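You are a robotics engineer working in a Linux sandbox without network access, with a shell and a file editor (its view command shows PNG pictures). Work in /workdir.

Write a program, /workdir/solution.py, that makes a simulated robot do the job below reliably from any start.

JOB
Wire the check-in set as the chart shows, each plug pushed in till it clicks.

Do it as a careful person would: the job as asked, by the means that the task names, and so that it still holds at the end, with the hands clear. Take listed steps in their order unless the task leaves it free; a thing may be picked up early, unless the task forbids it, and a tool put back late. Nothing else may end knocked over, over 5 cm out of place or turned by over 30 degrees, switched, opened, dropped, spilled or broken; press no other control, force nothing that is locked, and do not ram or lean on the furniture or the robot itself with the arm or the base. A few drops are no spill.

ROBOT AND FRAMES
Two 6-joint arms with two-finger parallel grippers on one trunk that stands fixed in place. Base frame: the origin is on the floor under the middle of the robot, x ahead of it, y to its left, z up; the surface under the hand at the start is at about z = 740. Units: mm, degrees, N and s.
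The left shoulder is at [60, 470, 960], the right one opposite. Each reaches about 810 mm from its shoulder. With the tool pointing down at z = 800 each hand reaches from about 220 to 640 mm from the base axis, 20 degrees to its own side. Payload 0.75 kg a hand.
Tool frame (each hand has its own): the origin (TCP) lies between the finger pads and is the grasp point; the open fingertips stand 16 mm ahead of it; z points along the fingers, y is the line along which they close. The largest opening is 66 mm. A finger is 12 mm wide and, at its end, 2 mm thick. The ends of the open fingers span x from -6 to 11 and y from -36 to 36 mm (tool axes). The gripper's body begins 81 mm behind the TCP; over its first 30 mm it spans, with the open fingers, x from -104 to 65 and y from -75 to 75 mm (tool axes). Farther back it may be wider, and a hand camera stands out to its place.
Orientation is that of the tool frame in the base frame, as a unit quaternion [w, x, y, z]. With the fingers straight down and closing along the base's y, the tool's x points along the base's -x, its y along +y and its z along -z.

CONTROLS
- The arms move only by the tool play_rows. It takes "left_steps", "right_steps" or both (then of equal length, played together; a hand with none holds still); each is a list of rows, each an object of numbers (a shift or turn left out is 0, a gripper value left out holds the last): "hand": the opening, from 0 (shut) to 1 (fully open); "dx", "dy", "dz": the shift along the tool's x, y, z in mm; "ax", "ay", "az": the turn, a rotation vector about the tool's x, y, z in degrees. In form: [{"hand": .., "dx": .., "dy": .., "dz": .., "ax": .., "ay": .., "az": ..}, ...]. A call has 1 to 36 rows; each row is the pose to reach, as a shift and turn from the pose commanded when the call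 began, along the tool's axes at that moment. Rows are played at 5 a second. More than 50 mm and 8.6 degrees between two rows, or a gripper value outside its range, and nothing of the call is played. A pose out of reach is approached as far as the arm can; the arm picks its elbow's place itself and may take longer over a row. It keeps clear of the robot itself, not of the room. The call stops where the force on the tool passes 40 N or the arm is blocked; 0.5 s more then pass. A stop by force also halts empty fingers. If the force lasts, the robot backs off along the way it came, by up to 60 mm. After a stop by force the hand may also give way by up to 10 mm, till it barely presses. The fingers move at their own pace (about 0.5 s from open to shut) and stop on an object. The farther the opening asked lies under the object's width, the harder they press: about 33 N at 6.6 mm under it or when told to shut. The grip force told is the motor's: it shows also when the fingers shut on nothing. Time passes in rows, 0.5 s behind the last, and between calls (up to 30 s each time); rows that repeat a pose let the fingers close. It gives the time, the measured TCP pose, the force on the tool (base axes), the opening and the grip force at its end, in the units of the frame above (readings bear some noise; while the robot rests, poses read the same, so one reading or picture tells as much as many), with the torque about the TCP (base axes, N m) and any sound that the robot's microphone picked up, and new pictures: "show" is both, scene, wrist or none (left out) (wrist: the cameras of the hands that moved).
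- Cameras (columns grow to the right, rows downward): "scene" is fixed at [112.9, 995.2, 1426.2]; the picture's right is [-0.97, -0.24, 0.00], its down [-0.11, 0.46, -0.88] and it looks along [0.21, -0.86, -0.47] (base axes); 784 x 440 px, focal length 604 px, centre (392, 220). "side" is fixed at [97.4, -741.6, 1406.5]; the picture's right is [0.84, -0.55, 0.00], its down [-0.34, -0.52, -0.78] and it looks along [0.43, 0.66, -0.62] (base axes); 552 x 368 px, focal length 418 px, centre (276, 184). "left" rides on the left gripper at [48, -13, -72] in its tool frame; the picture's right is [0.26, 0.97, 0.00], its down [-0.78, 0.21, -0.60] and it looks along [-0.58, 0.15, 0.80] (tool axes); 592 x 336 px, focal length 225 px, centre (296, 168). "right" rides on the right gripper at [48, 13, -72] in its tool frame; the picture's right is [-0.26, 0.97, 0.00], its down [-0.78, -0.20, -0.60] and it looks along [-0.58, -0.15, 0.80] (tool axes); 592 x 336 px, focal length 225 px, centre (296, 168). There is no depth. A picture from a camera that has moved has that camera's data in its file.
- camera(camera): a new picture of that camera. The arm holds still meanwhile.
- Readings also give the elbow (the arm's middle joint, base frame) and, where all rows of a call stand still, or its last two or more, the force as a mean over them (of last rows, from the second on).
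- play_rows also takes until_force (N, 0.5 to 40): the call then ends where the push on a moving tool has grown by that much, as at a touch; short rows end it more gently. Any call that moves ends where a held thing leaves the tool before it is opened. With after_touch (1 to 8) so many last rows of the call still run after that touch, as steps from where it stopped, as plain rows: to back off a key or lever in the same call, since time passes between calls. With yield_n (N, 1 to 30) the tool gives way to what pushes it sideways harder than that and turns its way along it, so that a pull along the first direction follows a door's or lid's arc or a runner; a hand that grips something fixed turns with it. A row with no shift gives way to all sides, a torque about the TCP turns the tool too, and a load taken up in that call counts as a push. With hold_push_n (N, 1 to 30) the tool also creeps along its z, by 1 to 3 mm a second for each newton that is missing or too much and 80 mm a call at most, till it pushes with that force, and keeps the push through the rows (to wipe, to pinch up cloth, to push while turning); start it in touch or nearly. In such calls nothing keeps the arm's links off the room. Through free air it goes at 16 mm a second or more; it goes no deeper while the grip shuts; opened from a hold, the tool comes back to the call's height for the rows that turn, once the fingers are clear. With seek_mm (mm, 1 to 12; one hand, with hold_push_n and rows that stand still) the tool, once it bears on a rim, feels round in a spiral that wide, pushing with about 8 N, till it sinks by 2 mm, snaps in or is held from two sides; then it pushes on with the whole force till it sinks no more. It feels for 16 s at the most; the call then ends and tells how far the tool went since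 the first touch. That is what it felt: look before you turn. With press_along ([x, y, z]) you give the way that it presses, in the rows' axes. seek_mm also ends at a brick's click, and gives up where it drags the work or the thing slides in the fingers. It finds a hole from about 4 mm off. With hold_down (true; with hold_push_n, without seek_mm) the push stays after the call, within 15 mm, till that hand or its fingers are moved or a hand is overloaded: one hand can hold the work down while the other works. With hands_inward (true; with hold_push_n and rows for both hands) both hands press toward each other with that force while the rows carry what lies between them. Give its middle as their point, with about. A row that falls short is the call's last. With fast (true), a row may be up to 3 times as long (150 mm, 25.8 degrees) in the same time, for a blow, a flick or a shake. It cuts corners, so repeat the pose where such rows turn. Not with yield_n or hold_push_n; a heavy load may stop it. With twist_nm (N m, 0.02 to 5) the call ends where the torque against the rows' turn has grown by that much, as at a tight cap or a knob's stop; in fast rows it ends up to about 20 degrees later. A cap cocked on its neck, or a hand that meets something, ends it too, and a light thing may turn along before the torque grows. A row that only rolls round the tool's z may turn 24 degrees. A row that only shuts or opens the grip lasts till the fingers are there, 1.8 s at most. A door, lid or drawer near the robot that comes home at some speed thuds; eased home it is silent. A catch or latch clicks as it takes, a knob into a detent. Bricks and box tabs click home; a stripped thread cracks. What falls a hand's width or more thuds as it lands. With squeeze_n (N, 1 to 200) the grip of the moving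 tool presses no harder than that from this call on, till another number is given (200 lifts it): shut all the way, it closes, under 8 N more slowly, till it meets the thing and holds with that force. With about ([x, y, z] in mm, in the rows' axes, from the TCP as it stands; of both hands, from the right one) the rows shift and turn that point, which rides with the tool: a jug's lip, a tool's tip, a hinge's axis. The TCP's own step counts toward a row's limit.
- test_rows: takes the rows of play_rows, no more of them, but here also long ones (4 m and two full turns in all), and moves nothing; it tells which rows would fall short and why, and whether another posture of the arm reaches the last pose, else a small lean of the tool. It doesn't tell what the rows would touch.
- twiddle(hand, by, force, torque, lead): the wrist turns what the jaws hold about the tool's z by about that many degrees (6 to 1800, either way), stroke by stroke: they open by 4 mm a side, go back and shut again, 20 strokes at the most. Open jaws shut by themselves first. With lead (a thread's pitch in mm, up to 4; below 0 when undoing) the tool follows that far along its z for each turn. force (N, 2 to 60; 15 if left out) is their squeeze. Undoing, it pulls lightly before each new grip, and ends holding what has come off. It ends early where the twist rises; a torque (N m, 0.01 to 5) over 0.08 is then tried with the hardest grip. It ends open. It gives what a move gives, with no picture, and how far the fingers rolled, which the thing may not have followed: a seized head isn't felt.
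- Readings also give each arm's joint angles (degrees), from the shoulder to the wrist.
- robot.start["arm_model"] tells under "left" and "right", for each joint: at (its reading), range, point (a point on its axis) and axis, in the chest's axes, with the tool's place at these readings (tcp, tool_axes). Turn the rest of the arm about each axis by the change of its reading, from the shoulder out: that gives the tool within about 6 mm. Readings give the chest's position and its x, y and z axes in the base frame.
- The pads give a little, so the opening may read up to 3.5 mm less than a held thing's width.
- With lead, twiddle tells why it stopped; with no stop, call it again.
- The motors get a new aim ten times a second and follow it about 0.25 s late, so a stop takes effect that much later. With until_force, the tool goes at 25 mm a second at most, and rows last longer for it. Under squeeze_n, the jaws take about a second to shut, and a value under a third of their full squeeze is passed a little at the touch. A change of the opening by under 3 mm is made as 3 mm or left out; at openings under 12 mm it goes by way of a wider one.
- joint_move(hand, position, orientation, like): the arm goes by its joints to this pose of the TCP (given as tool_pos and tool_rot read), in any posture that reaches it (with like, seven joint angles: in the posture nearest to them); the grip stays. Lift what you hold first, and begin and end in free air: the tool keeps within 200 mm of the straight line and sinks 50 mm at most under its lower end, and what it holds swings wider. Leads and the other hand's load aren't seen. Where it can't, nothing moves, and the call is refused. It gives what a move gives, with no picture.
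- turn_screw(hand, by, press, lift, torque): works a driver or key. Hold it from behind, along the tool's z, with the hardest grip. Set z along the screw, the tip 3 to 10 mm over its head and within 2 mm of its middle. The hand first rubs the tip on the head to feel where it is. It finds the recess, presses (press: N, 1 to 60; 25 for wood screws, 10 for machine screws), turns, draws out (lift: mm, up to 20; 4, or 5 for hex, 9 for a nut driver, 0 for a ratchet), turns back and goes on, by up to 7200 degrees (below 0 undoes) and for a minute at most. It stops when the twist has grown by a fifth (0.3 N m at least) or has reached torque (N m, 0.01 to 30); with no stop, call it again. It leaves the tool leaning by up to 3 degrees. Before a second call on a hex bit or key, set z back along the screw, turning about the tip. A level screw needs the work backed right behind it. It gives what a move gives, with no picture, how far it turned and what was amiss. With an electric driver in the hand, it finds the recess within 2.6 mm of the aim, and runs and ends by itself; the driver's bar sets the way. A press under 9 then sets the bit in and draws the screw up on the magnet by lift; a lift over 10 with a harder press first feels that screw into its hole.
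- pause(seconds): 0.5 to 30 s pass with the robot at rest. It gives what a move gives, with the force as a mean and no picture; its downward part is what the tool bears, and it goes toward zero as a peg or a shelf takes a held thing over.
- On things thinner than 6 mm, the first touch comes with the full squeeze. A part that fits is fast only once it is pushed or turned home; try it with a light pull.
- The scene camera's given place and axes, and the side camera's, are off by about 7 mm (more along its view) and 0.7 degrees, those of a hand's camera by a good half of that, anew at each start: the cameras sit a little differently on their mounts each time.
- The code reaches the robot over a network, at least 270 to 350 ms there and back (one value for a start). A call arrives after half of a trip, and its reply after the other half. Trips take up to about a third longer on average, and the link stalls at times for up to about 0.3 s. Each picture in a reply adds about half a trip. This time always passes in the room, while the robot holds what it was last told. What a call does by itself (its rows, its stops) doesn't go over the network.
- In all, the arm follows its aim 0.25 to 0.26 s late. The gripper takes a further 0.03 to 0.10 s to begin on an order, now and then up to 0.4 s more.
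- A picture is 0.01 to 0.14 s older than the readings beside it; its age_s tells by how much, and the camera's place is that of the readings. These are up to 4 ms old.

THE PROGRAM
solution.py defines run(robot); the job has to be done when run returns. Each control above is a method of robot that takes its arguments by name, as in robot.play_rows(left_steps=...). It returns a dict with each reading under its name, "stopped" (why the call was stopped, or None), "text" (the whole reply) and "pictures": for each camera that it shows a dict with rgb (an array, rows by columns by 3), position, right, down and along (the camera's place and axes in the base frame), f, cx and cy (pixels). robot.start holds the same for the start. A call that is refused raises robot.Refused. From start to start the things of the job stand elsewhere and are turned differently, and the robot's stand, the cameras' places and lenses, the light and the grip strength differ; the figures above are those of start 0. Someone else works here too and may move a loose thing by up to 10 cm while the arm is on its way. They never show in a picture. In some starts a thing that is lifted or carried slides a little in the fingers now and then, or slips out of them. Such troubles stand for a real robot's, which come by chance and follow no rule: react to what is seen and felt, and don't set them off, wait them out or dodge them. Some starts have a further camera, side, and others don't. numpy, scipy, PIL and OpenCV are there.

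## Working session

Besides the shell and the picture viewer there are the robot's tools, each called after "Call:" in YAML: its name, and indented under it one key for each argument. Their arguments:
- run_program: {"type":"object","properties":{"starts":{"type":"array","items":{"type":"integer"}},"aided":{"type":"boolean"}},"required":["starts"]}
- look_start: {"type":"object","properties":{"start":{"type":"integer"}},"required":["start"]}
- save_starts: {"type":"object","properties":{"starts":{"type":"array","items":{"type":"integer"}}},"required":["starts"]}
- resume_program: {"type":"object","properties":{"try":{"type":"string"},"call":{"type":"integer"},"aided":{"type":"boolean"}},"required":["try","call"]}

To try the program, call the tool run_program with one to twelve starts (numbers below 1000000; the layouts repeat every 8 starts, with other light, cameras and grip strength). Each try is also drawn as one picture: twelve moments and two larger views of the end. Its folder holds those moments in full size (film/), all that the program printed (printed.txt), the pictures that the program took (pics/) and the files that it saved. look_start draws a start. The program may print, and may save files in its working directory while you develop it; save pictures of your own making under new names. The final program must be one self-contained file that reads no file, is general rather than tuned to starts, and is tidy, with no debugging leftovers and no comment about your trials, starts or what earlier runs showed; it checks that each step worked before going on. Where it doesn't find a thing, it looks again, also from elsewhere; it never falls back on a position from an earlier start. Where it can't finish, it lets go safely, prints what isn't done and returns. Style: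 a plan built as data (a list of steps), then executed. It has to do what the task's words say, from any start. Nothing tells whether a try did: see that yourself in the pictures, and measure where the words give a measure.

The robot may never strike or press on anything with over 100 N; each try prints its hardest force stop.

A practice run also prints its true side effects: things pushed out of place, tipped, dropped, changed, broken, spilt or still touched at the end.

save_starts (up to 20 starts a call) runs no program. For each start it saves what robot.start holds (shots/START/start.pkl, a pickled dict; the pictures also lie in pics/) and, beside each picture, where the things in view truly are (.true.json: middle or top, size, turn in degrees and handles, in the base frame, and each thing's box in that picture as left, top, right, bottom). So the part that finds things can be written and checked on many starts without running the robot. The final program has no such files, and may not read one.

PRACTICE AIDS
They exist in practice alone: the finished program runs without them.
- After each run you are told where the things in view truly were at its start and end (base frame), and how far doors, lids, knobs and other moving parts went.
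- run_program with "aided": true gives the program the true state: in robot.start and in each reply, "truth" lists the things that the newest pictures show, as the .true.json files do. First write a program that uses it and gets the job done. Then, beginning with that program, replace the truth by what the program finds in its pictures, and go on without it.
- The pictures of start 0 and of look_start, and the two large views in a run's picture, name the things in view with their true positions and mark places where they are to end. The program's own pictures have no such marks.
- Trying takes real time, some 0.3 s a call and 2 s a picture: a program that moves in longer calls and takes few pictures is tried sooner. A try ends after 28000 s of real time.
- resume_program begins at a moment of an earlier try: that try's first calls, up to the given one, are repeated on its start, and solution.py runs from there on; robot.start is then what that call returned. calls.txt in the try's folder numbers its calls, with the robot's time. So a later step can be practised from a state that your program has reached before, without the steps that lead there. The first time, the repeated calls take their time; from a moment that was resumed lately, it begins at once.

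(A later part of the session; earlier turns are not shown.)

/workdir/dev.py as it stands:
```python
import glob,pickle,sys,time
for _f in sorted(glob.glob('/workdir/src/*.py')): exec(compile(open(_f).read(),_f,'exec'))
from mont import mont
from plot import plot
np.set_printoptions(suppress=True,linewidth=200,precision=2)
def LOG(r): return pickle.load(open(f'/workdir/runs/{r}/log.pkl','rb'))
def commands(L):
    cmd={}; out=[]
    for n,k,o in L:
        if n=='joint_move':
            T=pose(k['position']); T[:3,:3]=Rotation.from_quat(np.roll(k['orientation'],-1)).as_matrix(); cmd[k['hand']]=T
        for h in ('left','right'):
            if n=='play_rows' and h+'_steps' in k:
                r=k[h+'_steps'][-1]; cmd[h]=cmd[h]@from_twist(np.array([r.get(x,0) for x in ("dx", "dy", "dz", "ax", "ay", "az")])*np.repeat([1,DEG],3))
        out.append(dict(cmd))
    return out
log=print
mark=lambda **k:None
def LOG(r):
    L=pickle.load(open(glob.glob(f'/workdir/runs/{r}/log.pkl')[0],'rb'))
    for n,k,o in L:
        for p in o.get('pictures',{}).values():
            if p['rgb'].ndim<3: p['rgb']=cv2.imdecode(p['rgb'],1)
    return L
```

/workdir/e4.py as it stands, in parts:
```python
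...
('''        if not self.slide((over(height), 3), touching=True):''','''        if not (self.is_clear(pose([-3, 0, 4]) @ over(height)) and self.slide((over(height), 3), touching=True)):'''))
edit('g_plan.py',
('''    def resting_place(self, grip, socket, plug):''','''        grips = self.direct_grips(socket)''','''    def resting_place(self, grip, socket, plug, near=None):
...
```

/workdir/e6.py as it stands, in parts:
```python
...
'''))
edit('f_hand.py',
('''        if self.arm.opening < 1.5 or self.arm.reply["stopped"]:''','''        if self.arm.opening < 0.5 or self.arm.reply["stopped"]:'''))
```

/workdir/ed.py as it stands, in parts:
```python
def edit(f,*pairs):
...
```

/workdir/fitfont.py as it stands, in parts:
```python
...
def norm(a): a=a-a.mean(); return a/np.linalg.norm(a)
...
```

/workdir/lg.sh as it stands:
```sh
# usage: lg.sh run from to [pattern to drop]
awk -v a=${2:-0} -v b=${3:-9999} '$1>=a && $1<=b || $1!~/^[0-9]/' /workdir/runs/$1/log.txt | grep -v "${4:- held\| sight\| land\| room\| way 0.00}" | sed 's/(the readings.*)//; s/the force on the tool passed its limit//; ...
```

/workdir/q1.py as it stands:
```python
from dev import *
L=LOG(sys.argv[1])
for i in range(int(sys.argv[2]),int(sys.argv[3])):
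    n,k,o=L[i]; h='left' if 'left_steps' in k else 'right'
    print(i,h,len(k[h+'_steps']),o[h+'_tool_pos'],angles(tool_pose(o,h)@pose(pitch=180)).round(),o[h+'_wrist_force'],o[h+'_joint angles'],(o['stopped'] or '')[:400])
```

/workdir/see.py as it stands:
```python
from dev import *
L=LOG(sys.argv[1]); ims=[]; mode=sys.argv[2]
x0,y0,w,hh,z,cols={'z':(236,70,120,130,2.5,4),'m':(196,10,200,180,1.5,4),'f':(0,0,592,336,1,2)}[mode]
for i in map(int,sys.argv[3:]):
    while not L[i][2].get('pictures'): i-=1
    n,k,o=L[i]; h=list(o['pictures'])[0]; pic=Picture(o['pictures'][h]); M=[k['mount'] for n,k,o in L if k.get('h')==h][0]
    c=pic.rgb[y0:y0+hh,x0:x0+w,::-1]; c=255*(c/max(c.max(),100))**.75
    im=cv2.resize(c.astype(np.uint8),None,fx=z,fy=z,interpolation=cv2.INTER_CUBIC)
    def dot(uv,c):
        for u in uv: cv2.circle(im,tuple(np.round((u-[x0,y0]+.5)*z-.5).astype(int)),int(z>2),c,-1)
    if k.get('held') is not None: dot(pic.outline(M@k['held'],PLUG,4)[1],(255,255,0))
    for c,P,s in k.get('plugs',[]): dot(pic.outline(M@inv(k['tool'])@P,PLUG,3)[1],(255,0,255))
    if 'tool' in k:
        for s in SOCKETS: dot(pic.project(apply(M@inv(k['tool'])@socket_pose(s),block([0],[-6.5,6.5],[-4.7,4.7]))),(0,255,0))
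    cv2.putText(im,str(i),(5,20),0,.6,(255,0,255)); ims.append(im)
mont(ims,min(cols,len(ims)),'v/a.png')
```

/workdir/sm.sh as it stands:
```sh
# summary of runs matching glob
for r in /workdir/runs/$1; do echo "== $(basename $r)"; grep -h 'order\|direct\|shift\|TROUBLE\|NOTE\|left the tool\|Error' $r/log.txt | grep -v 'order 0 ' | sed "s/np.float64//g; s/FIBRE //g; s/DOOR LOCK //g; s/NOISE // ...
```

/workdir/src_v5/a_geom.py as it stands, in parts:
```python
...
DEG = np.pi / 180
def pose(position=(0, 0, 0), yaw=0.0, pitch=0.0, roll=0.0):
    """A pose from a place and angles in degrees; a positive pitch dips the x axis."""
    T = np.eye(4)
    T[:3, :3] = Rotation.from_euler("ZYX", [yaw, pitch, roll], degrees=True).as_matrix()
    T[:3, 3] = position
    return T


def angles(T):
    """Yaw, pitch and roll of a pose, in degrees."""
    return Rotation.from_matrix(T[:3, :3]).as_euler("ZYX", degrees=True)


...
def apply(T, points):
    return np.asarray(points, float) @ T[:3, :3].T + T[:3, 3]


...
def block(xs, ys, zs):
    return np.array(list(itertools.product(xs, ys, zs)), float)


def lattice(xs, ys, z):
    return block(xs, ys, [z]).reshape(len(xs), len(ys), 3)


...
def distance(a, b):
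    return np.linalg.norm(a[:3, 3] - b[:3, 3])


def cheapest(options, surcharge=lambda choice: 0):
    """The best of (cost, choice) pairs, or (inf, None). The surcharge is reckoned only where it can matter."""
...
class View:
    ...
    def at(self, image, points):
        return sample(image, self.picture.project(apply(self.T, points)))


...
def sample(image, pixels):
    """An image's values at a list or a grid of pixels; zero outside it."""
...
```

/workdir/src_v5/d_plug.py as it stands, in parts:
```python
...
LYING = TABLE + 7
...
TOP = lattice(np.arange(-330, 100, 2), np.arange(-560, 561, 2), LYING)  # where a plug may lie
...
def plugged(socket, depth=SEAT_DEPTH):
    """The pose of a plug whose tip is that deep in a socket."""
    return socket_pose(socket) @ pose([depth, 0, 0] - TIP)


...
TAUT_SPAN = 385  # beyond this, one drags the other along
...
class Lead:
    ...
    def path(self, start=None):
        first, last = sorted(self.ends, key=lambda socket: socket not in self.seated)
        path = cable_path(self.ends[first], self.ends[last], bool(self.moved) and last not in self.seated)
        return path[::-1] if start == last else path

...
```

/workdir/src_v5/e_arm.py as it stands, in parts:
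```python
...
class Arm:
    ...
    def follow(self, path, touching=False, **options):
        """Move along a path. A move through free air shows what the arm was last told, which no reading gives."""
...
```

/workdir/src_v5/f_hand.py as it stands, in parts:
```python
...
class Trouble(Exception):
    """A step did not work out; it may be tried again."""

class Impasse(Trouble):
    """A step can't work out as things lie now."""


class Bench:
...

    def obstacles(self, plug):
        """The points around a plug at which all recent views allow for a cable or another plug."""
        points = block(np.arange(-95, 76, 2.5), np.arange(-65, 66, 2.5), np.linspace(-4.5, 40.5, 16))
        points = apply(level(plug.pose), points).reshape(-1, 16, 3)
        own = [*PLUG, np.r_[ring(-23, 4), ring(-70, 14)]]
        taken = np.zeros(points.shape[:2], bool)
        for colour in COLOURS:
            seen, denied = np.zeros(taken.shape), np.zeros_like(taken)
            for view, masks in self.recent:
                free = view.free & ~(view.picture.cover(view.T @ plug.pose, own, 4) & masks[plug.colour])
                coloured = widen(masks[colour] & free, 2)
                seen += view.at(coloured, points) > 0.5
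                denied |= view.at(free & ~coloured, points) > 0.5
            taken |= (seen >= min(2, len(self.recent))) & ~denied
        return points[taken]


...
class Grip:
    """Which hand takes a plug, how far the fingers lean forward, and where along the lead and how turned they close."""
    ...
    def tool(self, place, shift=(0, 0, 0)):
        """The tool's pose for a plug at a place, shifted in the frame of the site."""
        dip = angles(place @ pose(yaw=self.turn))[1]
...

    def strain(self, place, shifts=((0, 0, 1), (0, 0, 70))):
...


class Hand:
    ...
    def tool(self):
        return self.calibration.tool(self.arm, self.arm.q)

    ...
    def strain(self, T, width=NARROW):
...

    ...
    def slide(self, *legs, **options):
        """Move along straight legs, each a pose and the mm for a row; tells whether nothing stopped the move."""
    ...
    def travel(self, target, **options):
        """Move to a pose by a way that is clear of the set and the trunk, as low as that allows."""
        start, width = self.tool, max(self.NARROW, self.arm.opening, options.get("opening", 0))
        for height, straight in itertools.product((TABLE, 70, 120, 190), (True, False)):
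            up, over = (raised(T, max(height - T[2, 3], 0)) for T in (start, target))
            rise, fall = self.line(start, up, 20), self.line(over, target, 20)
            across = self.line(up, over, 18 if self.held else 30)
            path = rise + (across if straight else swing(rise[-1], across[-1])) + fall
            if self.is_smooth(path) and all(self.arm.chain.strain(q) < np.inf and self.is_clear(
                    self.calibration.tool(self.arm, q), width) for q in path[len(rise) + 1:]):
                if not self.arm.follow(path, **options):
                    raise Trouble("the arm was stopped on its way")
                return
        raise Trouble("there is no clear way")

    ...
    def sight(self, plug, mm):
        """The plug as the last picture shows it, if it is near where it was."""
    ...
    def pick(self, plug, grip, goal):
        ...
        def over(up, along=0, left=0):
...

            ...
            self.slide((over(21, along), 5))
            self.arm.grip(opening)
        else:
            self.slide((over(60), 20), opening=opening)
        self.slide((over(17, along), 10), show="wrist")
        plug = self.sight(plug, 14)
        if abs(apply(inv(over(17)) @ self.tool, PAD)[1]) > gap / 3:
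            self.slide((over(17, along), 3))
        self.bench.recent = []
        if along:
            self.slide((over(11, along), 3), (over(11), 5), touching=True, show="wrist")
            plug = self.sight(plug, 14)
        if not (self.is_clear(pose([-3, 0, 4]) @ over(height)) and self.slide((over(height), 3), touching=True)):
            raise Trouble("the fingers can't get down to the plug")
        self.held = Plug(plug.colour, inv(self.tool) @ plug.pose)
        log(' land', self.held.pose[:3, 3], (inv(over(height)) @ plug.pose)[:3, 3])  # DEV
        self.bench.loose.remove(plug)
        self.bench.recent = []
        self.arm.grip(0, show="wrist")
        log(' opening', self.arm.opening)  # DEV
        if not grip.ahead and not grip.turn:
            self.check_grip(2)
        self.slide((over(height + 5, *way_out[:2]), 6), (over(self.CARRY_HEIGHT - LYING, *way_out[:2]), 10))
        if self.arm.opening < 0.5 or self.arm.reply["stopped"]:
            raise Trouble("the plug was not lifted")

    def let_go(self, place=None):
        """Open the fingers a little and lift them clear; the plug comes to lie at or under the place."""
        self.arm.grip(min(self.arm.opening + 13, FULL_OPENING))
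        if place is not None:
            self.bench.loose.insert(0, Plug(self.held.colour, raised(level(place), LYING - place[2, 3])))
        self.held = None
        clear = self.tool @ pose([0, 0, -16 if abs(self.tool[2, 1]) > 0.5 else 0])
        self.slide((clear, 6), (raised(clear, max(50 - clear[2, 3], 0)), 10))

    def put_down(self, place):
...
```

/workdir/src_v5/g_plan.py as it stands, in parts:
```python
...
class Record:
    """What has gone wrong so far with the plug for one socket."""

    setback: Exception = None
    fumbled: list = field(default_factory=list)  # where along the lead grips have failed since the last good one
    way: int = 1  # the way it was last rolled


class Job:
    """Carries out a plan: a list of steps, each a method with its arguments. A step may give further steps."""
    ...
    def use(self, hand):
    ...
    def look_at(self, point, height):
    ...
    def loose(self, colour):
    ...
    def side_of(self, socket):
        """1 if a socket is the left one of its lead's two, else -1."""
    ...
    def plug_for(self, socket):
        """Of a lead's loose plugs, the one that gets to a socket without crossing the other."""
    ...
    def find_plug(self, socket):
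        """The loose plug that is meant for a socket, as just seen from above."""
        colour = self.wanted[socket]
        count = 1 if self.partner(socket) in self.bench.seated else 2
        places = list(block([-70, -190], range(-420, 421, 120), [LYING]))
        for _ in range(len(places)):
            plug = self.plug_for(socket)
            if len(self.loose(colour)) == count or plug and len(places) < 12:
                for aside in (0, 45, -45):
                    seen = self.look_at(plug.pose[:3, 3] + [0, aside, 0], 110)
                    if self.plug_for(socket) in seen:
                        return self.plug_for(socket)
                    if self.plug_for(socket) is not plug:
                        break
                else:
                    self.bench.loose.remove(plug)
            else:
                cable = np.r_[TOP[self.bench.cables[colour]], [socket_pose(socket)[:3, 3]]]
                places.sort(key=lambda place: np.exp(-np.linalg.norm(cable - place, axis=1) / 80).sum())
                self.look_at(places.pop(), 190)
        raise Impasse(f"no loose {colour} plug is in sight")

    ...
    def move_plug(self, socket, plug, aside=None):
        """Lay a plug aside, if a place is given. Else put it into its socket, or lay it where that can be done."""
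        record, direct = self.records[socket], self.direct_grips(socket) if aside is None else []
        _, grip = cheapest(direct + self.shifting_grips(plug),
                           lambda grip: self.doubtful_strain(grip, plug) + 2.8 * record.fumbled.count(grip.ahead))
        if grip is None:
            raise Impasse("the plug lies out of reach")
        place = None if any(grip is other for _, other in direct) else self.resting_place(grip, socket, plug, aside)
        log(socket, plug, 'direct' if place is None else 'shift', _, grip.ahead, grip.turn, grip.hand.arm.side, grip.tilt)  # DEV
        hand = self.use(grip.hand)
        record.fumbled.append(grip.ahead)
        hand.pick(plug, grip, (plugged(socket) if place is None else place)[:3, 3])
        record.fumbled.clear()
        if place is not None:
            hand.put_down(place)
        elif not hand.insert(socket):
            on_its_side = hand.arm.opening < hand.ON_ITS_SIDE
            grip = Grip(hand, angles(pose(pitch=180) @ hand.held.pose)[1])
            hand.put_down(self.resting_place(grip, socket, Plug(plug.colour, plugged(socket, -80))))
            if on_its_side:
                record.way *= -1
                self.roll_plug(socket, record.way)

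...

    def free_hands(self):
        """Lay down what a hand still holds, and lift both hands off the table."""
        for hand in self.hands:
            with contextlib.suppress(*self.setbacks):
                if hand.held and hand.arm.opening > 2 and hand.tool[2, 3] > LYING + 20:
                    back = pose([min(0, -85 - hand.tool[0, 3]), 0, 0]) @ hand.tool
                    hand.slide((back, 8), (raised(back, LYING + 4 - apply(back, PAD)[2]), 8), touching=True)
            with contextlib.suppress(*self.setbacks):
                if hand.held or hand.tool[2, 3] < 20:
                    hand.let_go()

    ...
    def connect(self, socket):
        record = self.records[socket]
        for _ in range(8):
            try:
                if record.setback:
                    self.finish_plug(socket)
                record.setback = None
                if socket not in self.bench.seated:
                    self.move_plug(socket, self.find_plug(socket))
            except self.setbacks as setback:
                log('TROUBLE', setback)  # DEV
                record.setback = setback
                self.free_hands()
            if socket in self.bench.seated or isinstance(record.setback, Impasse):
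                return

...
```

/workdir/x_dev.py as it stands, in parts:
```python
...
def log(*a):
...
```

```bash
cd /workdir && cat > e7.py <<'E'
from ed import edit
edit('f_hand.py',
('''class Impasse(Trouble):
''','''class Stuck(Trouble):
    """A plug can't be got at where it lies."""


class Impasse(Trouble):
'''),
('''    def obstacles(self, plug):
''','''    def tether(self, site, goal):
        """The colour of a plugged-in lead that would run between the fingers at a site and can't follow to a goal."""
        view, masks = self.recent[-1]
        gap = apply(site, lattice(np.arange(-12, 13, 3), np.arange(-7, 8), 7))
        for colour, mask in masks.items():
            span = sum(distance(plugged(socket), pose(goal)) for socket in self.seated if self.seated[socket] == colour)
            if span > TAUT_SPAN and (view.at(mask, gap) > 0.5).any(axis=1).mean() > 0.7:
                return colour

    def room(self, colour, points):
        """How far points on the table are from the cables of other colours."""
        taken = np.any([cable for name, cable in self.cables.items() if name != colour], axis=0)
        room = 2 * cv2.distanceTransform((~taken).astype(np.uint8), cv2.DIST_L2, 5)
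        return sample(room, (points - TOP[0, 0])[:, 1::-1] / 2)

    def obstacles(self, plug):
'''),
('''                if not self.arm.follow(path, **options):
                    raise Trouble''','''                origin = self.arm.q
                if not self.arm.follow(path, **options):
                    reached = np.linalg.norm(path - self.arm.q, axis=1).argmin()
                    self.arm.follow([origin, *path[:reached]][::-1], touching=True)
                    raise Trouble'''),
('''        self.bench.recent = []
        if along:
            self.slide((over(11, along), 3), (over(11), 5), touching=True, show="wrist")
            plug = self.sight(plug, 14)
''','''        if along:
            self.slide((over(11, along), 3), (over(11), 5), touching=True, show="wrist")
            plug = self.sight(plug, 14)
        tether, self.bench.recent = self.bench.tether(grip.site(plug.pose), goal), []
        if tether not in (None, plug.colour):
            raise Trouble(f"the {tether} lead lies along the plug")
'''),
('''        self.bench.loose.remove(plug)
        self.bench.recent = []
''','''        self.bench.loose.remove(plug)
'''),
('''    def let_go(self, place=None):
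''','''    def drag(self, grip, site, mm):
        """Take a cable that runs along a site, draw it backward over the table and let go."""
        self.travel(grip.tool(site, [0, 0, 60]), opening=26)
        self.slide((grip.tool(site, [0, 0, 15]), 10), (grip.tool(site, [0, 0, 0.5]), 3), touching=True)
        self.bench.recent = []
        self.arm.grip(0)
        log(' cable', self.arm.opening)  # DEV
        if self.arm.opening < 0.5:
            raise Stuck("the fingers missed the cable")
        self.slide((grip.tool(site, [-mm, 0, 4]), 6), touching=True)
        self.let_go()

    def let_go(self, place=None):
'''))
edit('g_plan.py',
('''    way: int = 1''','''    place: np.ndarray = None  # where it was last seen lying
    tugs: int = 0
    way: int = 1'''),
('''                    if self.plug_for(socket) in seen:
                        return''','''                    if self.plug_for(socket) in seen:
                        self.records[socket].place = self.plug_for(socket).pose
                        return'''),
('raise Impasse(f"no loose','raise Stuck(f"no loose'),
('raise Impasse("the plug lies out','raise Stuck("the plug lies out'),
('''            hand.put_down(place)
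''','''            record.place = place
            hand.put_down(place)
'''),
('''    def free_hands(self):
''','''    def tug(self, socket):
        """Draw a plug that can't be got at into the open by its cable, which is taken where it lies free."""
        record, colour = self.records[socket], self.wanted[socket]
        record.tugs += 1
        record.fumbled.clear()
        if record.place is None or record.tugs > 4:
            raise Impasse("the plug can't be got at")
        self.look_at(record.place[:3, 3] * [1, 1, 0] + [-80, 0, LYING], 190)
        cable, options = TOP[self.bench.cables[colour]], []
        for point, room in zip(cable[::8], self.bench.room(colour, cable[::8])):
            piece = cable[np.linalg.norm(cable - point, axis=1) < 14]
            point, toward = piece.mean(axis=0), (record.place[:3, 3] - point)[:2]
            along = np.linalg.svd((piece - point)[:, :2])[2][0]
            along, length = along * np.sign(along @ toward), np.linalg.norm(toward)
            if len(piece) > 15 and 45 < length < 200:
                site = pose(point, np.arctan2(*along[::-1]) / DEG)
                cost = length / 100 + 4 * (1 - along @ toward / length) + 3 * max(0, 1 - room / 20)
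                options += [(cost + abs(tilt) / 60, (Grip(hand, tilt, turn=turn), site))
                            for hand in self.hands for tilt in (0, 15, -15) for turn in (0, 180)]
        _, best = cheapest(options, lambda option: max(option[0].strain(option[1] @ pose([x, 0, 0])) for x in (0, -60)))
        if best is None:
            raise Impasse("neither the plug nor its cable can be got at")
        grip, site = best
        log('NOTE tug', _, site[:3, 3], angles(site)[0], grip.hand.arm.side, grip.tilt, grip.turn)  # DEV
        self.use(grip.hand).drag(grip, site, site @ pose([-60, 0, 0]))

    def free_hands(self):
'''),
('''                record.setback = None
                if socket not in self.bench.seated:
''','''                stuck, record.setback = isinstance(record.setback, Stuck) or len(record.fumbled) > 2, None
                if socket not in self.bench.seated:
                    if stuck:
                        self.tug(socket)
'''))
edit('f_hand.py',
('''    def drag(self, grip, site, mm):
        """Take a cable that runs along a site, draw it backward over the table and let go."""''',
'''    def drag(self, grip, site, place):
        """Take a cable that runs along a site, draw it over the table to a place and let go."""'''),
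('grip.tool(site, [-mm, 0, 4])','grip.tool(place, [0, 0, 4])'))
E
python3 e7.py; grep -n "taken = np.any" -B4 -A14 src/g_plan.py
```

```text
122-        colour, partner = self.wanted[socket], self.partner(socket)
123-        others = [other for other in self.bench.loose if other is not plug]
124-        ends = [plugged(partner)] if partner in self.bench.seated else [
125-            other.pose for other in others if other.colour == colour]
126:        taken = np.any([cable for name, cable in self.bench.cables.items() if name != colour], axis=0)
127-        for other in others:
128-            taken |= np.linalg.norm(TOP - other.pose[:3, 3], axis=2) < 30
129-        room = 2 * cv2.distanceTransform((~taken).astype(np.uint8), cv2.DIST_L2, 5)
130-        side, options = self.side_of(socket), []
131-        for point in block(range(-190, -50, 15), range(-400, 401, 20), [LYING]):
132-            if any(distance(pose(point), other.pose) < 36 for other in others):
133-                continue
134-            for yaw in side * np.array([-10, 10, 30, 50]):
135-                place = pose(point, yaw)
136-                along = apply(place, block([-20, 0, 20], [0], [0]))
137-                cost = max(0, 1 - sample(room, (along - TOP[0, 0])[:, 1::-1] / 2).min() / 28) ** 2 * 3
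138-                cost += (distance(place, plug.pose) + distance(place, plugged(socket, -80))) / 600
139-                cost += 2 * (distance(place, plug.pose) < 20) + (0 if near is None else distance(place, near) / 30)
140-                for end in ends:
```

```bash
cd /workdir && cat > e7.py <<'E'
from ed import edit
edit('f_hand.py',
('    def room(self, colour, points):','    def obstacles(','''    def room(self, colour, plug):
        """A measure of how far points on the table are from other leads' cables and from all plugs but one."""
        taken = np.any([cable for name, cable in self.cables.items() if name != colour], axis=0)
        for other in self.loose:
            if other is not plug:
                taken |= np.linalg.norm(TOP - other.pose[:3, 3], axis=2) < 30
        room = 2 * cv2.distanceTransform((~taken).astype(np.uint8), cv2.DIST_L2, 5)
        return lambda points: sample(room, (points - TOP[0, 0])[:, 1::-1] / 2).min()

'''))
edit('g_plan.py',
('        taken = np.any([cable','        for point in block(range(-190','''        room, side, options = self.bench.room(colour, plug), self.side_of(socket), []
'''),
('''                along = apply(place, block([-20, 0, 20], [0], [0]))
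                cost = max(0, 1 - sample(room, (along - TOP[0, 0])[:, 1::-1] / 2).min() / 28) ** 2 * 3
''','''                cost = max(0, 1 - room(apply(place, block([-20, 0, 20], [0], [0]))) / 28) ** 2 * 3
'''),
('''        cable, options = TOP[self.bench.cables[colour]], []
        for point, room in zip(cable[::8], self.bench.room(colour, cable[::8])):
''','''        cable, room, options = TOP[self.bench.cables[colour]], self.bench.room(colour, self.plug_for(socket)), []
        for point in cable[::8]:
'''),
('3 * max(0, 1 - room / 20)','3 * max(0, 1 - room(point[None]) / 20)'))
E
python3 e7.py; cat > x_e5.py <<'E'

_sv=Job.survey
def sv(self):
    self.bench.seated={s:c for s,c in self.wanted.items() if s!='D'}
    _sv(self)
Job.survey=sv
E
sh build.sh x_e5.py; sed -n '292,298p' runs/026_start1044/calls.txt | cut -c1-150;  sed -n '280,284p' runs/022_start28/calls.txt | cut -c1-150; wc -l runs/022_start28/calls.txt runs/026_start1044/calls.txt
```

```text
292 877.6 s play_rows
293 880.3 s play_rows
294 884.5 s play_rows
295 887.9 s play_rows
296 890.7 s play_rows
297 893.8 s play_rows
298 896.8 s play_rows
280 836.6 s play_rows
281 840.5 s play_rows
282 843.2 s play_rows
283 846.0 s play_rows
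284 851.0 s play_rows
  340 runs/022_start28/calls.txt
  429 runs/026_start1044/calls.txt
  769 total
```

Call:
resume_program:
  try: "026_start1044"
  call: 294
  aided: true

```text
start 1044: the program ran to its end; ended at 1527 s after 194 calls; force stops 5, the hardest at 51 N; side effects: none; picture: runs/027_start1044/film.png
truly, at the start (base frame, mm): blue lead middle [330.0, 158.0, 755.0]; blue plug middle [478.0, 177.0, 757.0], turned -98.0 degrees; blue plug middle [411.0, 48.0, 757.0], turned -118.0 degrees; red lead middle [281.0, 249.0, 754.0]; red plug middle [348.0, 347.0, 757.0], turned -51.0 degrees; red plug middle [369.0, 340.0, 757.0], turned -27.0 degrees; yellow lead middle [293.0, -164.0, 753.0]; yellow plug middle [410.0, -101.0, 757.0], turned -82.0 degrees; yellow plug middle [423.0, -191.0, 757.0], turned -82.0 degrees; green lead middle [349.0, 58.0, 753.0]; green plug middle [459.0, 141.0, 757.0], turned -73.0 degrees; green plug middle [478.0, 44.0, 757.0], turned -74.0 degrees
truly, at the end (base frame, mm): blue lead middle [479.0, 171.0, 785.0]; blue plug middle [503.0, 362.0, 792.0], turned -81.0 degrees; blue plug middle [529.0, 96.0, 792.0], turned -84.0 degrees; red lead middle [413.0, 146.0, 768.0]; red plug middle [514.0, 247.0, 793.0], turned -81.0 degrees; red plug middle [534.0, 53.0, 791.0], turned -87.0 degrees; yellow lead middle [428.0, 8.0, 769.0]; yellow plug middle [526.0, 139.0, 791.0], turned -82.0 degrees; yellow plug middle [551.0, -100.0, 792.0], turned -85.0 degrees; green lead middle [455.0, -78.0, 764.0]; green plug middle [475.0, 38.0, 783.0], turned 74.0 degrees; green plug middle [562.0, -213.0, 792.0], turned -87.0 degrees
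30 TROUBLE the plug lies out of reach
36 TROUBLE the fingers missed the cable
45 TROUBLE the fingers missed the cable
54 TROUBLE the fingers missed the cable
63 TROUBLE the fingers missed the cable
67 TROUBLE the plug can't be got at
Not done: the green plug for D (the plug can't be got at).
```

Call:
resume_program:
  try: "022_start28"
  call: 338
  aided: true

```text
start 28: the program ran to its end; ended at 1735 s after 201 calls; force stops 0; side effects: none; picture: runs/028_start28/film.png
truly, at the start (base frame, mm): blue lead middle [330.0, 158.0, 746.0]; blue plug middle [478.0, 177.0, 747.0], turned -98.0 degrees; blue plug middle [411.0, 48.0, 748.0], turned -118.0 degrees; red lead middle [281.0, 249.0, 744.0]; red plug middle [348.0, 347.0, 747.0], turned -51.0 degrees; red plug middle [369.0, 340.0, 747.0], turned -27.0 degrees; yellow lead middle [293.0, -164.0, 744.0]; yellow plug middle [410.0, -101.0, 747.0], turned -82.0 degrees; yellow plug middle [423.0, -191.0, 747.0], turned -82.0 degrees; green lead middle [349.0, 58.0, 744.0]; green plug middle [459.0, 141.0, 747.0], turned -73.0 degrees; green plug middle [478.0, 44.0, 747.0], turned -74.0 degrees
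truly, at the end (base frame, mm): blue lead middle [451.0, 187.0, 771.0]; blue plug middle [502.0, 361.0, 782.0], turned -81.0 degrees; blue plug middle [531.0, 96.0, 782.0], turned -84.0 degrees; red lead middle [423.0, 154.0, 767.0]; red plug middle [515.0, 249.0, 782.0], turned -85.0 degrees; red plug middle [535.0, 53.0, 783.0], turned -85.0 degrees; yellow lead middle [468.0, 34.0, 767.0]; yellow plug middle [526.0, 140.0, 782.0], turned -84.0 degrees; yellow plug middle [551.0, -99.0, 782.0], turned -85.0 degrees; green lead middle [471.0, -49.0, 765.0]; green plug middle [525.0, 87.0, 760.0], turned -29.0 degrees; green plug middle [562.0, -213.0, 782.0], turned -87.0 degrees
72 TROUBLE no loose green plug is in sight
74 TROUBLE the plug can't be got at
133 TROUBLE no loose green plug is in sight
135 TROUBLE the plug can't be got at
192 TROUBLE no loose green plug is in sight
194 TROUBLE the plug can't be got at
Not done: the green plug for D (the plug can't be got at).
```

```bash
cd /workdir && sh lg.sh 027_start1044 28 200 ' way\| room\| seat\| sight\| land\| held' | cut -c1-100; python3 see.py 027_start1044 f 32 41 50 59 && python3 - <<'E'
import cv2
a=cv2.imread('/workdir/v/a.png'); cv2.imwrite('/workdir/v/a.png',cv2.resize(a,None,fx=.85,fy=.85,interpolation=cv2.INTER_AREA))
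E
```

```text
28 cross ('green', 'yellow') [-185.9 -99. ] [0. 8.] True
28 order 10.11 ['D'] 1
30 TROUBLE the plug lies out of reach
32 NOTE tug 0.85 [-128. -28.8 -34.5] 8.90 left 0 180
36 cable 0.00
36 TROUBLE the fingers missed the cable
41 NOTE tug 0.87 [-128.4 -30.7 -34.5] 9.81 left 0 180
45 cable 0.00
45 TROUBLE the fingers missed the cable
50 NOTE tug 0.91 [-135.3 -33.5 -34.5] 12.71 left 0 180
54 cable 0.00
54 TROUBLE the fingers missed the cable
59 NOTE tug 0.89 [-127.6 -32.2 -34.5] 7.41 left 0 180
63 cable 0.00
63 TROUBLE the fingers missed the cable
67 TROUBLE the plug can't be got at
75 cross ('red', 'green') [-34.3 -21.5] [ 7. 28.] True
75 order 7.09 ['D'] 1
77 rest 1.18 [-100. -60. -34.5] 10.00
77 D green[-48.2 -10.4 -33.9][-10 17 -6] shift 5.62 -44 0 left 25
83 TROUBLE the plug is not where it was
87 rest 1.21 [-100. -60. -34.5] 10.00
87 D green[-49. -10.8 -32. ][-7 17 -8] shift 5.50 -32 0 left 25
97 opening 0.00
98 TROUBLE the plug was not lifted
103 rest 1.14 [-85. -40. -34.5] 10.00
103 D green[-57. 22.2 -34.5][ 10 1 -11] shift 5.74 -56 0 left 15
113 opening 0.00
114 TROUBLE the plug was not lifted
117 TROUBLE the plug can't be got at
128 cross ('red', 'green') [-124.1 -6.9] [ 0. 15.] True
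129 cross ('green', 'yellow') [-192.4 -72.7] [0. 0.] True
129 order 1.79 ['D'] 1
131 D green[-80.1 7.4 -34.4][13 0 -2] direct 0.73 0 0 left 37
137 TROUBLE the plug is not where it was
141 D green[-89.5 23.2 -34.6][24 1 -1] direct 3.46 0 0 right 37
151 opening 12.80
156 lined [-15.8 14.5 0.5]
157 rest 0.59 [-55. -60. -34.5] 50.00
186 TROUBLE the plug can't be got at
cpu 42
```

View /workdir/v/a.png

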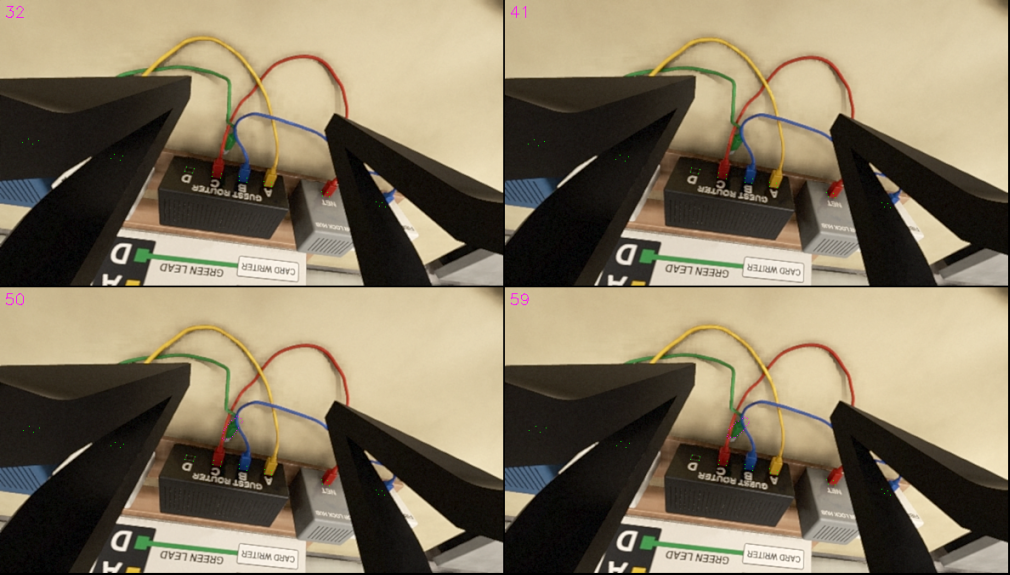

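```bash
cd /workdir && grep -h ' shift [0-9.]* -[0-9]' runs/02[2-6]*/log.txt | wc -l;  grep -c ' shift [0-9.]* -[0-9]' runs/02[2-6]*/log.txt | grep -v ':0'; cat > e7.py <<'E'
from ed import edit
edit('f_hand.py',
('    def room(self, colour, plug):','''    def cable_at(self, colour, site):
        """A site moved sideways and up to where all recent views show the cable that runs along it."""
        across = block([0], np.arange(-25, 26), np.arange(-5, 55))
        shown = sum(view.at(masks[colour], apply(site, across)) for view, masks in self.recent)
        if shown.max() < 1.5:
            raise Stuck("the cable is not where it was")
        _, left, up = np.median(across[shown > shown.max() - 0.3], axis=0)
        log(' cable at', left, up, shown.max(), (shown > shown.max() - 0.3).sum())  # DEV
        return site @ pose([0, left, max(up, 0)])

    def room(self, colour, plug):'''),
('    def drag(self, grip, site, place):','    def let_go(','''    def drag(self, grip, site, place):
        """Take a cable that runs along a site, draw it to a place and let go."""
        self.travel(grip.tool(site, [0, 0, 45]), opening=26, show="wrist")
        self.view()
        self.slide((grip.tool(site, [0, 0, 15]), 10), (grip.tool(site, [0, 0, 0.5]), 3), touching=True)
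        self.bench.recent = []
        self.arm.grip(0)
        self.arm.grip(0, show="wrist"); log(' cable', self.arm.opening)  # DEV
        if self.arm.opening < 0.5:
            raise Stuck("the fingers missed the cable")
        self.slide((grip.tool(place, [0, 0, 4]), 6), touching=True)
        self.let_go()

'''))
edit('g_plan.py',
('''(cost + abs(tilt) / 60, (Grip''','''(cost + abs(tilt) / 60 + turn / 180, (Grip'''),
('''        self.use(grip.hand).drag(grip, site, site @ pose([-60, 0, 0]))
''','''        for left in (-55, 55, 0):
            self.look_at(apply(site, [0, left, 0]), 130)
        self.use(grip.hand).drag(grip, self.bench.cable_at(colour, site), site @ pose([-60, 0, 0]))
'''))
E
python3 e7.py; cat >> x_e5.py <<'E'
def sv2(self):
    sv(self); self.records['D'].place=pose([-20,10,LYING])
Job.survey=sv2
E
sh build.sh x_e5.py
```

```text
34
runs/022_start29/log.txt:1
runs/023_start1004/log.txt:1
runs/023_start1012/log.txt:4
runs/023_start1020/log.txt:14
runs/023_start1028/log.txt:3
runs/025_start1001/log.txt:3
runs/025_start1002/log.txt:1
runs/025_start1006/log.txt:1
runs/026_start1021/log.txt:1
runs/026_start1044/log.txt:5
```

Call:
resume_program:
  try: "026_start1044"
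  call: 294
  aided: true

```text
start 1044: the program ran to its end; ended at 2531 s after 569 calls; force stops 0; side effects: none; picture: runs/029_start1044/film.png
truly, at the start (base frame, mm): blue lead middle [330.0, 158.0, 755.0]; blue plug middle [478.0, 177.0, 757.0], turned -98.0 degrees; blue plug middle [411.0, 48.0, 757.0], turned -118.0 degrees; red lead middle [281.0, 249.0, 754.0]; red plug middle [348.0, 347.0, 757.0], turned -51.0 degrees; red plug middle [369.0, 340.0, 757.0], turned -27.0 degrees; yellow lead middle [293.0, -164.0, 753.0]; yellow plug middle [410.0, -101.0, 757.0], turned -82.0 degrees; yellow plug middle [423.0, -191.0, 757.0], turned -82.0 degrees; green lead middle [349.0, 58.0, 753.0]; green plug middle [459.0, 141.0, 757.0], turned -73.0 degrees; green plug middle [478.0, 44.0, 757.0], turned -74.0 degrees
truly, at the end (base frame, mm): blue lead middle [442.0, 187.0, 788.0]; blue plug middle [503.0, 362.0, 792.0], turned -81.0 degrees; blue plug middle [529.0, 97.0, 792.0], turned -87.0 degrees; red lead middle [411.0, 140.0, 770.0]; red plug middle [514.0, 248.0, 792.0], turned -84.0 degrees; red plug middle [535.0, 52.0, 792.0], turned -84.0 degrees; yellow lead middle [431.0, 0.0, 771.0]; yellow plug middle [525.0, 139.0, 792.0], turned -81.0 degrees; yellow plug middle [550.0, -99.0, 792.0], turned -87.0 degrees; green lead middle [470.0, -56.0, 777.0]; green plug middle [534.0, -3.0, 760.0], turned -135.0 degrees; green plug middle [562.0, -213.0, 791.0], turned -87.0 degrees
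37 TROUBLE the plug is not where it was
47 TROUBLE the plug is not where it was
63 HEARD pop
77 TROUBLE there is no clear way
91 TROUBLE the fingers can't get down to the plug
106 TROUBLE there is no clear way
Not done: the green plug for D (there is no clear way).
```

Call:
resume_program:
  try: "022_start28"
  call: 338
  aided: true

```text
start 28: the program ran to its end; ended at 2256 s after 379 calls; force stops 0; side effects: none; picture: runs/030_start28/film.png
truly, at the start (base frame, mm): blue lead middle [330.0, 158.0, 746.0]; blue plug middle [478.0, 177.0, 747.0], turned -98.0 degrees; blue plug middle [411.0, 48.0, 748.0], turned -118.0 degrees; red lead middle [281.0, 249.0, 744.0]; red plug middle [348.0, 347.0, 747.0], turned -51.0 degrees; red plug middle [369.0, 340.0, 747.0], turned -27.0 degrees; yellow lead middle [293.0, -164.0, 744.0]; yellow plug middle [410.0, -101.0, 747.0], turned -82.0 degrees; yellow plug middle [423.0, -191.0, 747.0], turned -82.0 degrees; green lead middle [349.0, 58.0, 744.0]; green plug middle [459.0, 141.0, 747.0], turned -73.0 degrees; green plug middle [478.0, 44.0, 747.0], turned -74.0 degrees
truly, at the end (base frame, mm): blue lead middle [457.0, 177.0, 771.0]; blue plug middle [502.0, 362.0, 782.0], turned -81.0 degrees; blue plug middle [530.0, 95.0, 782.0], turned -81.0 degrees; red lead middle [438.0, 139.0, 769.0]; red plug middle [515.0, 248.0, 783.0], turned -83.0 degrees; red plug middle [535.0, 53.0, 782.0], turned -86.0 degrees; yellow lead middle [453.0, 15.0, 760.0]; yellow plug middle [525.0, 139.0, 783.0], turned -81.0 degrees; yellow plug middle [551.0, -99.0, 782.0], turned -85.0 degrees; green lead middle [432.0, -104.0, 755.0]; green plug middle [468.0, 84.0, 771.0], turned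 169.0 degrees; green plug middle [562.0, -214.0, 782.0], turned -85.0 degrees
74 TROUBLE no loose green plug is in sight
100 TROUBLE the plug was not lifted
130 TROUBLE the plug was not lifted
163 STOP stopped in row 14 (left hand): the arm was blocked; the commanded pose is now the measured
164 TROUBLE the arm was stopped on its way
176 TROUBLE the plug is not where it was
Not done: the green plug for D (the plug can't be got at).
```

```bash
cd /workdir && sh lg.sh 029_start1044 28 160 ' way\| room\| seat\| sight\| land\| held' | cut -c1-90; sh lg.sh 030_start28 70 200 ' way\| room\| seat\| sight\| land\| held' | cut -c1-90
```

```text
28 cross ('green', 'yellow') [ -26.4 -175. ] [0. 0.] True
28 order 7.01 ['D'] 1
30 rest 1.24 [-115. -60. -34.5] 10.00
30 D green[-47.1 -12.2 -34.6][-13 1 -4] shift 4.90 -32 0 left 15
37 TROUBLE the plug is not where it was
41 rest 1.18 [-130. -40. -34.5] 30.00
41 D green[-29.1 3.8 -34.4][3 3 3] shift 4.71 -44 0 left 15
47 TROUBLE the plug is not where it was
51 rest 1.16 [-115. -40. -34.5] 10.00
51 D green[-50. 1.1 -34.6][ 1 0 -1] shift 5.58 -56 0 left 15
60 opening 2.50
63 HEARD pop
66 D green[-97.9 -47.9 -34.6][-28 1 1] direct 0.65 0 0 left 37
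68 NOTE out [ 20. -15. 0.] [ 45. -10. 0.]
76 opening 13.90
83 D green[-80.2 -69.7 -34.4][-18 -4 -1] direct 0.61 0 0 left 37
85 NOTE out [ 15. -10. 0.] [ 20. -10. 0.]
91 TROUBLE the fingers can't get down to the plug
95 D green[-75.2 -64.3 -34.3][-16 -5 -3] direct 3.48 0 0 left 37
97 NOTE out [ 15. -10. 0.] [ 15. -10. 0.]
105 opening 13.90
112 D green[-81.4 -76.8 -34.4][-21 -6 -3] direct 0.61 0 0 right 37
114 TROUBLE the plug can't be taken as it lies
116 D green[-82.5 -77.8 -32.3][-20 -3 9] direct 3.17 0 0 right 37
122 TROUBLE the plug is not where it was
140 cross ('blue', 'red') [-173.9 121.1] [0. 7.] True
141 cross ('red', 'yellow') [-199.7 -29.3] [0. 6.] True
142 cross ('green', 'yellow') [-191.9 -80.5] [24. 6.] True
142 order 1.53 ['D', 'C'] 3
144 rest 1.34 [-100. -80. -34.5] -10.00
144 D green[-68.6 -51.9 -34. ][-6 -2 6] shift 5.50 -32 0 left 25
150 TROUBLE the plug is not where it was
154 NOTE tug 1.06 [-133.7 -10.9 -34.5] -29.71 left 0 0
157 cable at -7.00 18.00 3.00 15
cpu 130
78 NOTE tug 2.23 [-109.5 -157.5 -34.5] 85.94 right 0 0
82 cable at 5.00 9.00 3.00 7
86 cable 3.00
91 rest 1.03 [-130. -20. -34.5] 30.00
91 D green[-36.2 31.8 -34.6][-1 1 0] shift 5.50 -32 0 left 25
99 opening 0.00
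100 TROUBLE the plug was not lifted
121 rest 1.23 [-145. -20. -34.5] 30.00
121 D green[-39.8 19.7 -33.9][-6 2 -5] shift 5.62 -44 0 left 15
129 opening 0.00
130 TROUBLE the plug was not lifted
153 rest 1.32 [-145. -20. -34.5] 30.00
153 D green[-43.3 11.3 -33.8][-18 2 -2] shift 5.74 -56 0 left 15
161 opening 2.60
163 STOP stopped in row 14 (left hand): the arm was blocked; the commanded pose is now the
174 rest 1.43 [-190. -60. -34.5] 10.00
174 D green[-55. 15.5 -34.7][-39 4 -4] shift 5.50 -32 0 left 15
176 TROUBLE the plug is not where it was
179 rest 1.36 [-175. -40. -34.5] 10.00
179 D green[-55.6 15.4 -34.7][-39 3 -6] shift 5.62 -44 0 left 15
180 TROUBLE the plug is not where it was
183 rest 1.35 [-175. -40. -34.5] 10.00
183 D green[-55.5 15.3 -34.7][-39 3 -5] shift 5.74 -56 0 left 15
184 TROUBLE the plug is not where it was
186 NOTE tug 2.21 [-137.9 -132.7 -34.5] 90.36 right 0 0
190 cable at 0.00 -1.00 2.98 9
194 cable 2.60
199 rest 1.09 [-160. -20. -34.5] 50.00
199 D green[-60. -2.7 -34.6][-29 5 -4] shift 5.50 -32 0 left 15
cpu 106
```

```bash
cd /workdir && sh lg.sh 029_start1044 66 82 ' seat' | cut -c1-100; python3 q1.py 029_start1044 75 79; sh lg.sh 029_start1044 103 107 ' seat' | cut -c1-100; python3 q1.py 029_start1044 105 107; sh sm.sh 029_start1044 | tail -n +22 | cut -c1-60 | paste - - ; python3 see.py 029_start1044 f 67 76 154 161 && python3 - <<'E'
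import cv2
a=cv2.imread('/workdir/v/a.png'); cv2.imwrite('/workdir/v/a.png',cv2.resize(a,None,fx=.85,fy=.85,interpolation=cv2.INTER_AREA))
E
```

```text
66 D green[-97.9 -47.9 -34.6][-28 1 1] direct 0.65 0 0 left 37
67 sight green[-97.8 -48.3 -34.4][-27 2 -1] 1.78
68 sight green[-97.8 -48.3 -34.6][-28 0 0] 1.86
68 way 0.50 [ 20. -15. 0.] 1345
68 way 0.14 [ 45. -10. 0.] 1345
68 NOTE out [ 20. -15. 0.] [ 45. -10. 0.]
68 room ((1.4733333333333332), 1, 3, 4.5)
72 sight green[-98.2 -48.3 -34.9][-28 -1 -1] 1.80
74 sight green[-89.5 -47.6 -32.8][-21 -1 -2] 1.68
75 land [ 6.4 2.4 14.6] [ 6.5 0. 13. ]
76 opening 13.90
76 held [9.3 0. 8.7] [-0. 20.6 -0.7] 0.69 24 13.90
77 TROUBLE there is no clear way
cpu 130
75 left 4 [461.7, 22.8, 773.4] [-12. -37.  -1.] [-5.1, 8.9, 4.1] [55.7, 49.0, 0.0, 77.5, -46.7, 33.3, 78.6] 
76 left 3 [461.9, 22.9, 773.2] [-12. -37.  -1.] [-3.1, 5.2, 3.6] [55.7, 49.1, 0.0, 77.5, -46.9, 33.3, 78.9] 
77 left 15 [502.4, 3.8, 830.4] [-12. -36.  -1.] [0.2, -1.4, -6.4] [53.2, 50.5, 0.0, 61.6, -33.1, 43.5, 60.3] 
78 left 13 [472.4, -1.6, 772.8] [-12. -37.  -1.] [-4.6, 7.1, 6.3] [56.3, 53.8, 0.0, 67.6, -41.7, 37.6, 73.1] 
103 sight green[-74.5 -62.5 -32.7][-16 -3 -2] 1.25
104 land [ 8.5 1.7 12.8] [ 4.2 0. 10. ]
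105 opening 13.90
105 held [ 9.7 -0. 8.3] [-0.9 20.5 -0.6] 0.73 24 13.90
106 TROUBLE there is no clear way
cpu 130
105 left 3 [481.5, 8.4, 773.3] [ -7. -37.  -2.] [-3.7, 2.2, 4.3] [55.6, 54.1, 0.0, 67.1, -43.4, 39.4, 77.7] 
106 left 10 [492.2, -1.7, 833.4] [ -7. -37.  -1.] [1.5, -2.7, -3.8] [55.2, 51.2, 0.0, 59.8, -35.3, 47.5, 66.8] 
142 order 1 [D C] 3	144 D green[-68 -51][-6 -2 6] shift 5 -32 0 left 25
150 TROUBLE the plug is not where it was	154 NOTE tug 1 [-133 -10] -29 left 0 0
165 D green[-129 -2][-8 5 5] d left 37	167 NOTE out [-35 -30 0] [-35 -30 0]
174 TROUBLE the fingers dont hold the plug alone	179 D green[-73 29][6 0 1] shift 5 -32 0 left 15
194 D green[-45 -15][-8 0 0] shift 4 0 25 left 25	200 TROUBLE the plug is not where it was
204 D green[-48 -3][-6 -1 4] shift 5 -56 0 left 15	214 TROUBLE the plug was not lifted
222 D green[-27 3][-2 -1 3] shift 5 -44 0 left 25	229 TROUBLE the blue lead lies along the plug
233 NOTE tug 1 [-94 17] -20 left 0 0	244 D green[-77 33][16 -5 15] d left 37
250 TROUBLE the plug is not where it was	254 D green[-78 29][12 -1 -1] direct 3 0 0 left 37
264 TROUBLE there is no clear way	269 TROUBLE the plug lies out of reach
271 NOTE tug 1 [-173 35] -26 left 0 0	282 C red[-70 -6][-14 4 0] d left 32
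284 NOTE out [10 -10 0] [10 -15 0]	289 TROUBLE the fingers cant get down to the plug
293 C red[-69 -5 -33][-14 3 7] direct 2 0 0 left 32	295 NOTE out [10 -10 0] [10 -20 0]
300 TROUBLE the fingers cant get down to the plug	304 C red[-68 -5 -33 ][-14 3 4] shift 5 -44 0 left 15
314 TROUBLE the plug was not lifted	318 NOTE tug 1 [-197 63] -30 left 0 0
329 C red[-109 -2][-54 3 -8] d left 27	331 NOTE out [5 5 0] [60 0 0]
335 TROUBLE the arm cant go that way	339 C red[-109 -2 -31 ][-53 0 -8] direct 2 0 0 left 27
348 TROUBLE the fingers dont hold the plug alone	353 C red[-104 -1][-51 2 -9] shift 5 -32 0 left 15
360 TROUBLE the blue lead lies along the plug	364 NOTE tug 1 [-169 72] -30 left 0 0
381 C red[-132 30][-37 1 0] d left 27	383 NOTE out [25 -30 0] [60 -20 0]
390 TROUBLE the plug sits badly in the fingers	414 order 5 [D C] 3
416 D green[-111 58 -33][34 2 13] d left 37	418 NOTE out [-35 -30 0] [45 0 0]
426 TROUBLE the plug sits badly in the fingers	441 D green[-104 47][28 0 6] direct 3 0 0 left 37
443 NOTE out [-40 -25 0] [45 15 0]	451 TROUBLE the fingers dont hold the plug alone
460 D green[-81 56 -33][-151 1 2] shift 9 0 0 left -5	470 TROUBLE the fingers dont hold the plug alone
474 NOTE tug 2 [-173 -48] 68 right 0 0	487 TROUBLE the arm was stopped on its way
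491 D green[-94 -26][3 0 3] d right 37	498 TROUBLE the fingers cant get down to the plug
503 D green[-94 -27 -31][3 0 1] direct 2 0 0 right 37	510 TROUBLE the fingers cant get down to the plug
515 D green[-95 -27 -30][3 0 2] shift 5 -32 0 left 15	531 D green[-56 -34][-9 0 2] d left 37
537 TROUBLE there is no clear way	542 C red[-131 -54][-53 1 3] direct 2 0 0 left 27
```

View /workdir/v/a.png

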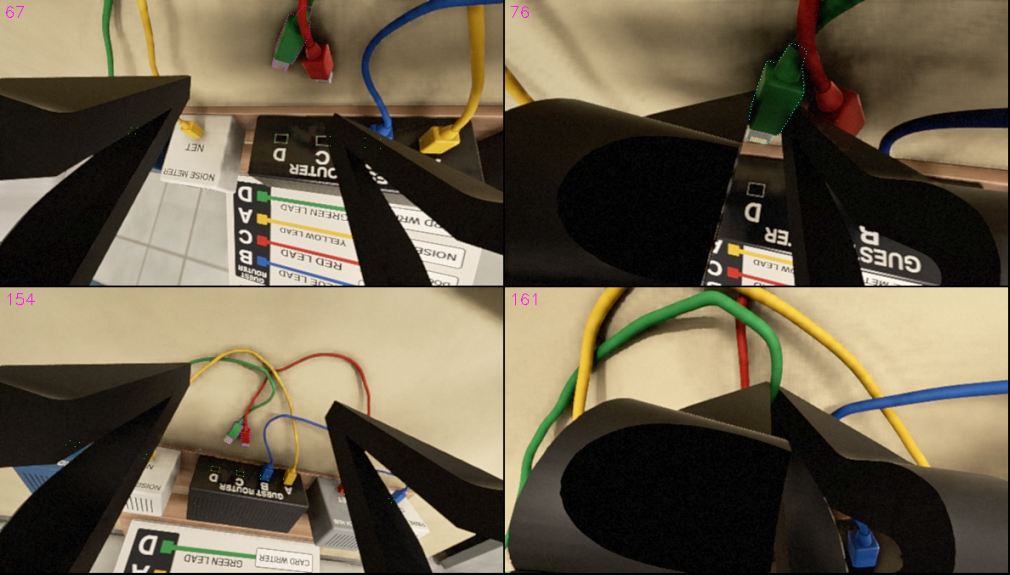

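```bash
cd /workdir && for r in runs/02[2-6]*; do grep -h 'shift\|direct\|TROUBLE' $r/log.txt | grep -A1 ' shift [0-9.]* -[0-9]' | grep -v '^--' | sed 's/.*shift/shift/; s/.*direct.*/ok/; s/.*TROUBLE//' | cut -c1-28| tr '\n' '|' | sed "s#^#\n$r #"; done
```

```text
runs/022_start29 shift 5.50 -32 0 left 15|ok|
runs/023_start1004 shift 5.51 -32 0 left 15|ok|
runs/023_start1012 shift 4.74 -56 0 right 15|ok|shift 5.89 -32 155 left 35| the fingers can't get down |shift 8.93 -32 180 left 35| the plug is not where it wa|shift 4.62 -44 0 left 15|ok|
runs/023_start1020 shift 5.50 -32 0 left 15| the plug is not where it wa|shift 6.33 -32 155 right 25| the plug is not where it wa|shift 4.62 -44 0 left 25| the plug is not where it wa|shift 5.46 -56 0 left 15| the plug is not where it wa|shift 7.78 -44 0 left 25| the plug is not where it wa|shift 8.54 -56 0 left 15| the plug is not where it wa|shift 8.53 -32 0 left 35| the plug is not where it wa|shift 10.57 -44 0 left 15| the plug is not where it wa|shift 11.34 -56 0 left 15| the plug is not where it wa|shift 11.47 -32 25 left 15| the plug is not where it wa|shift 13.32 -44 0 left 15| the plug is not where it wa|shift 14.14 -56 0 left 15| the plug is not where it wa|shift 14.41 -32 25 left 15| the plug is not where it wa|shift 16.22 -44 0 left 25| the plug is not where it wa|
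runs/023_start1028 shift 4.74 -56 0 left 15|ok|shift 4.74 -56 0 left 15|ok|shift 4.74 -56 0 left 15|ok|
runs/025_start1001 shift 5.74 -56 0 left 15|shift 4.85 -44 0 left 35| the plug is not where it wa|shift 4.74 -56 0 left 15|ok|
runs/025_start1002 shift 5.33 -32 0 right 35|ok|
runs/025_start1006 shift 4.67 -44 0 right 15|ok|
runs/026_start1021 shift 5.24 -32 0 left 15|ok|
runs/026_start1044 shift 5.50 -32 0 left 25| the plug is not where it wa|shift 5.62 -44 0 left 15| the plug was not lifted|shift 5.74 -56 0 left 15| the plug is not where it wa|shift 4.88 -56 0 left 15| the plug is not where it wa|shift 5.38 -44 0 left 15| the plug was not lifted|
```

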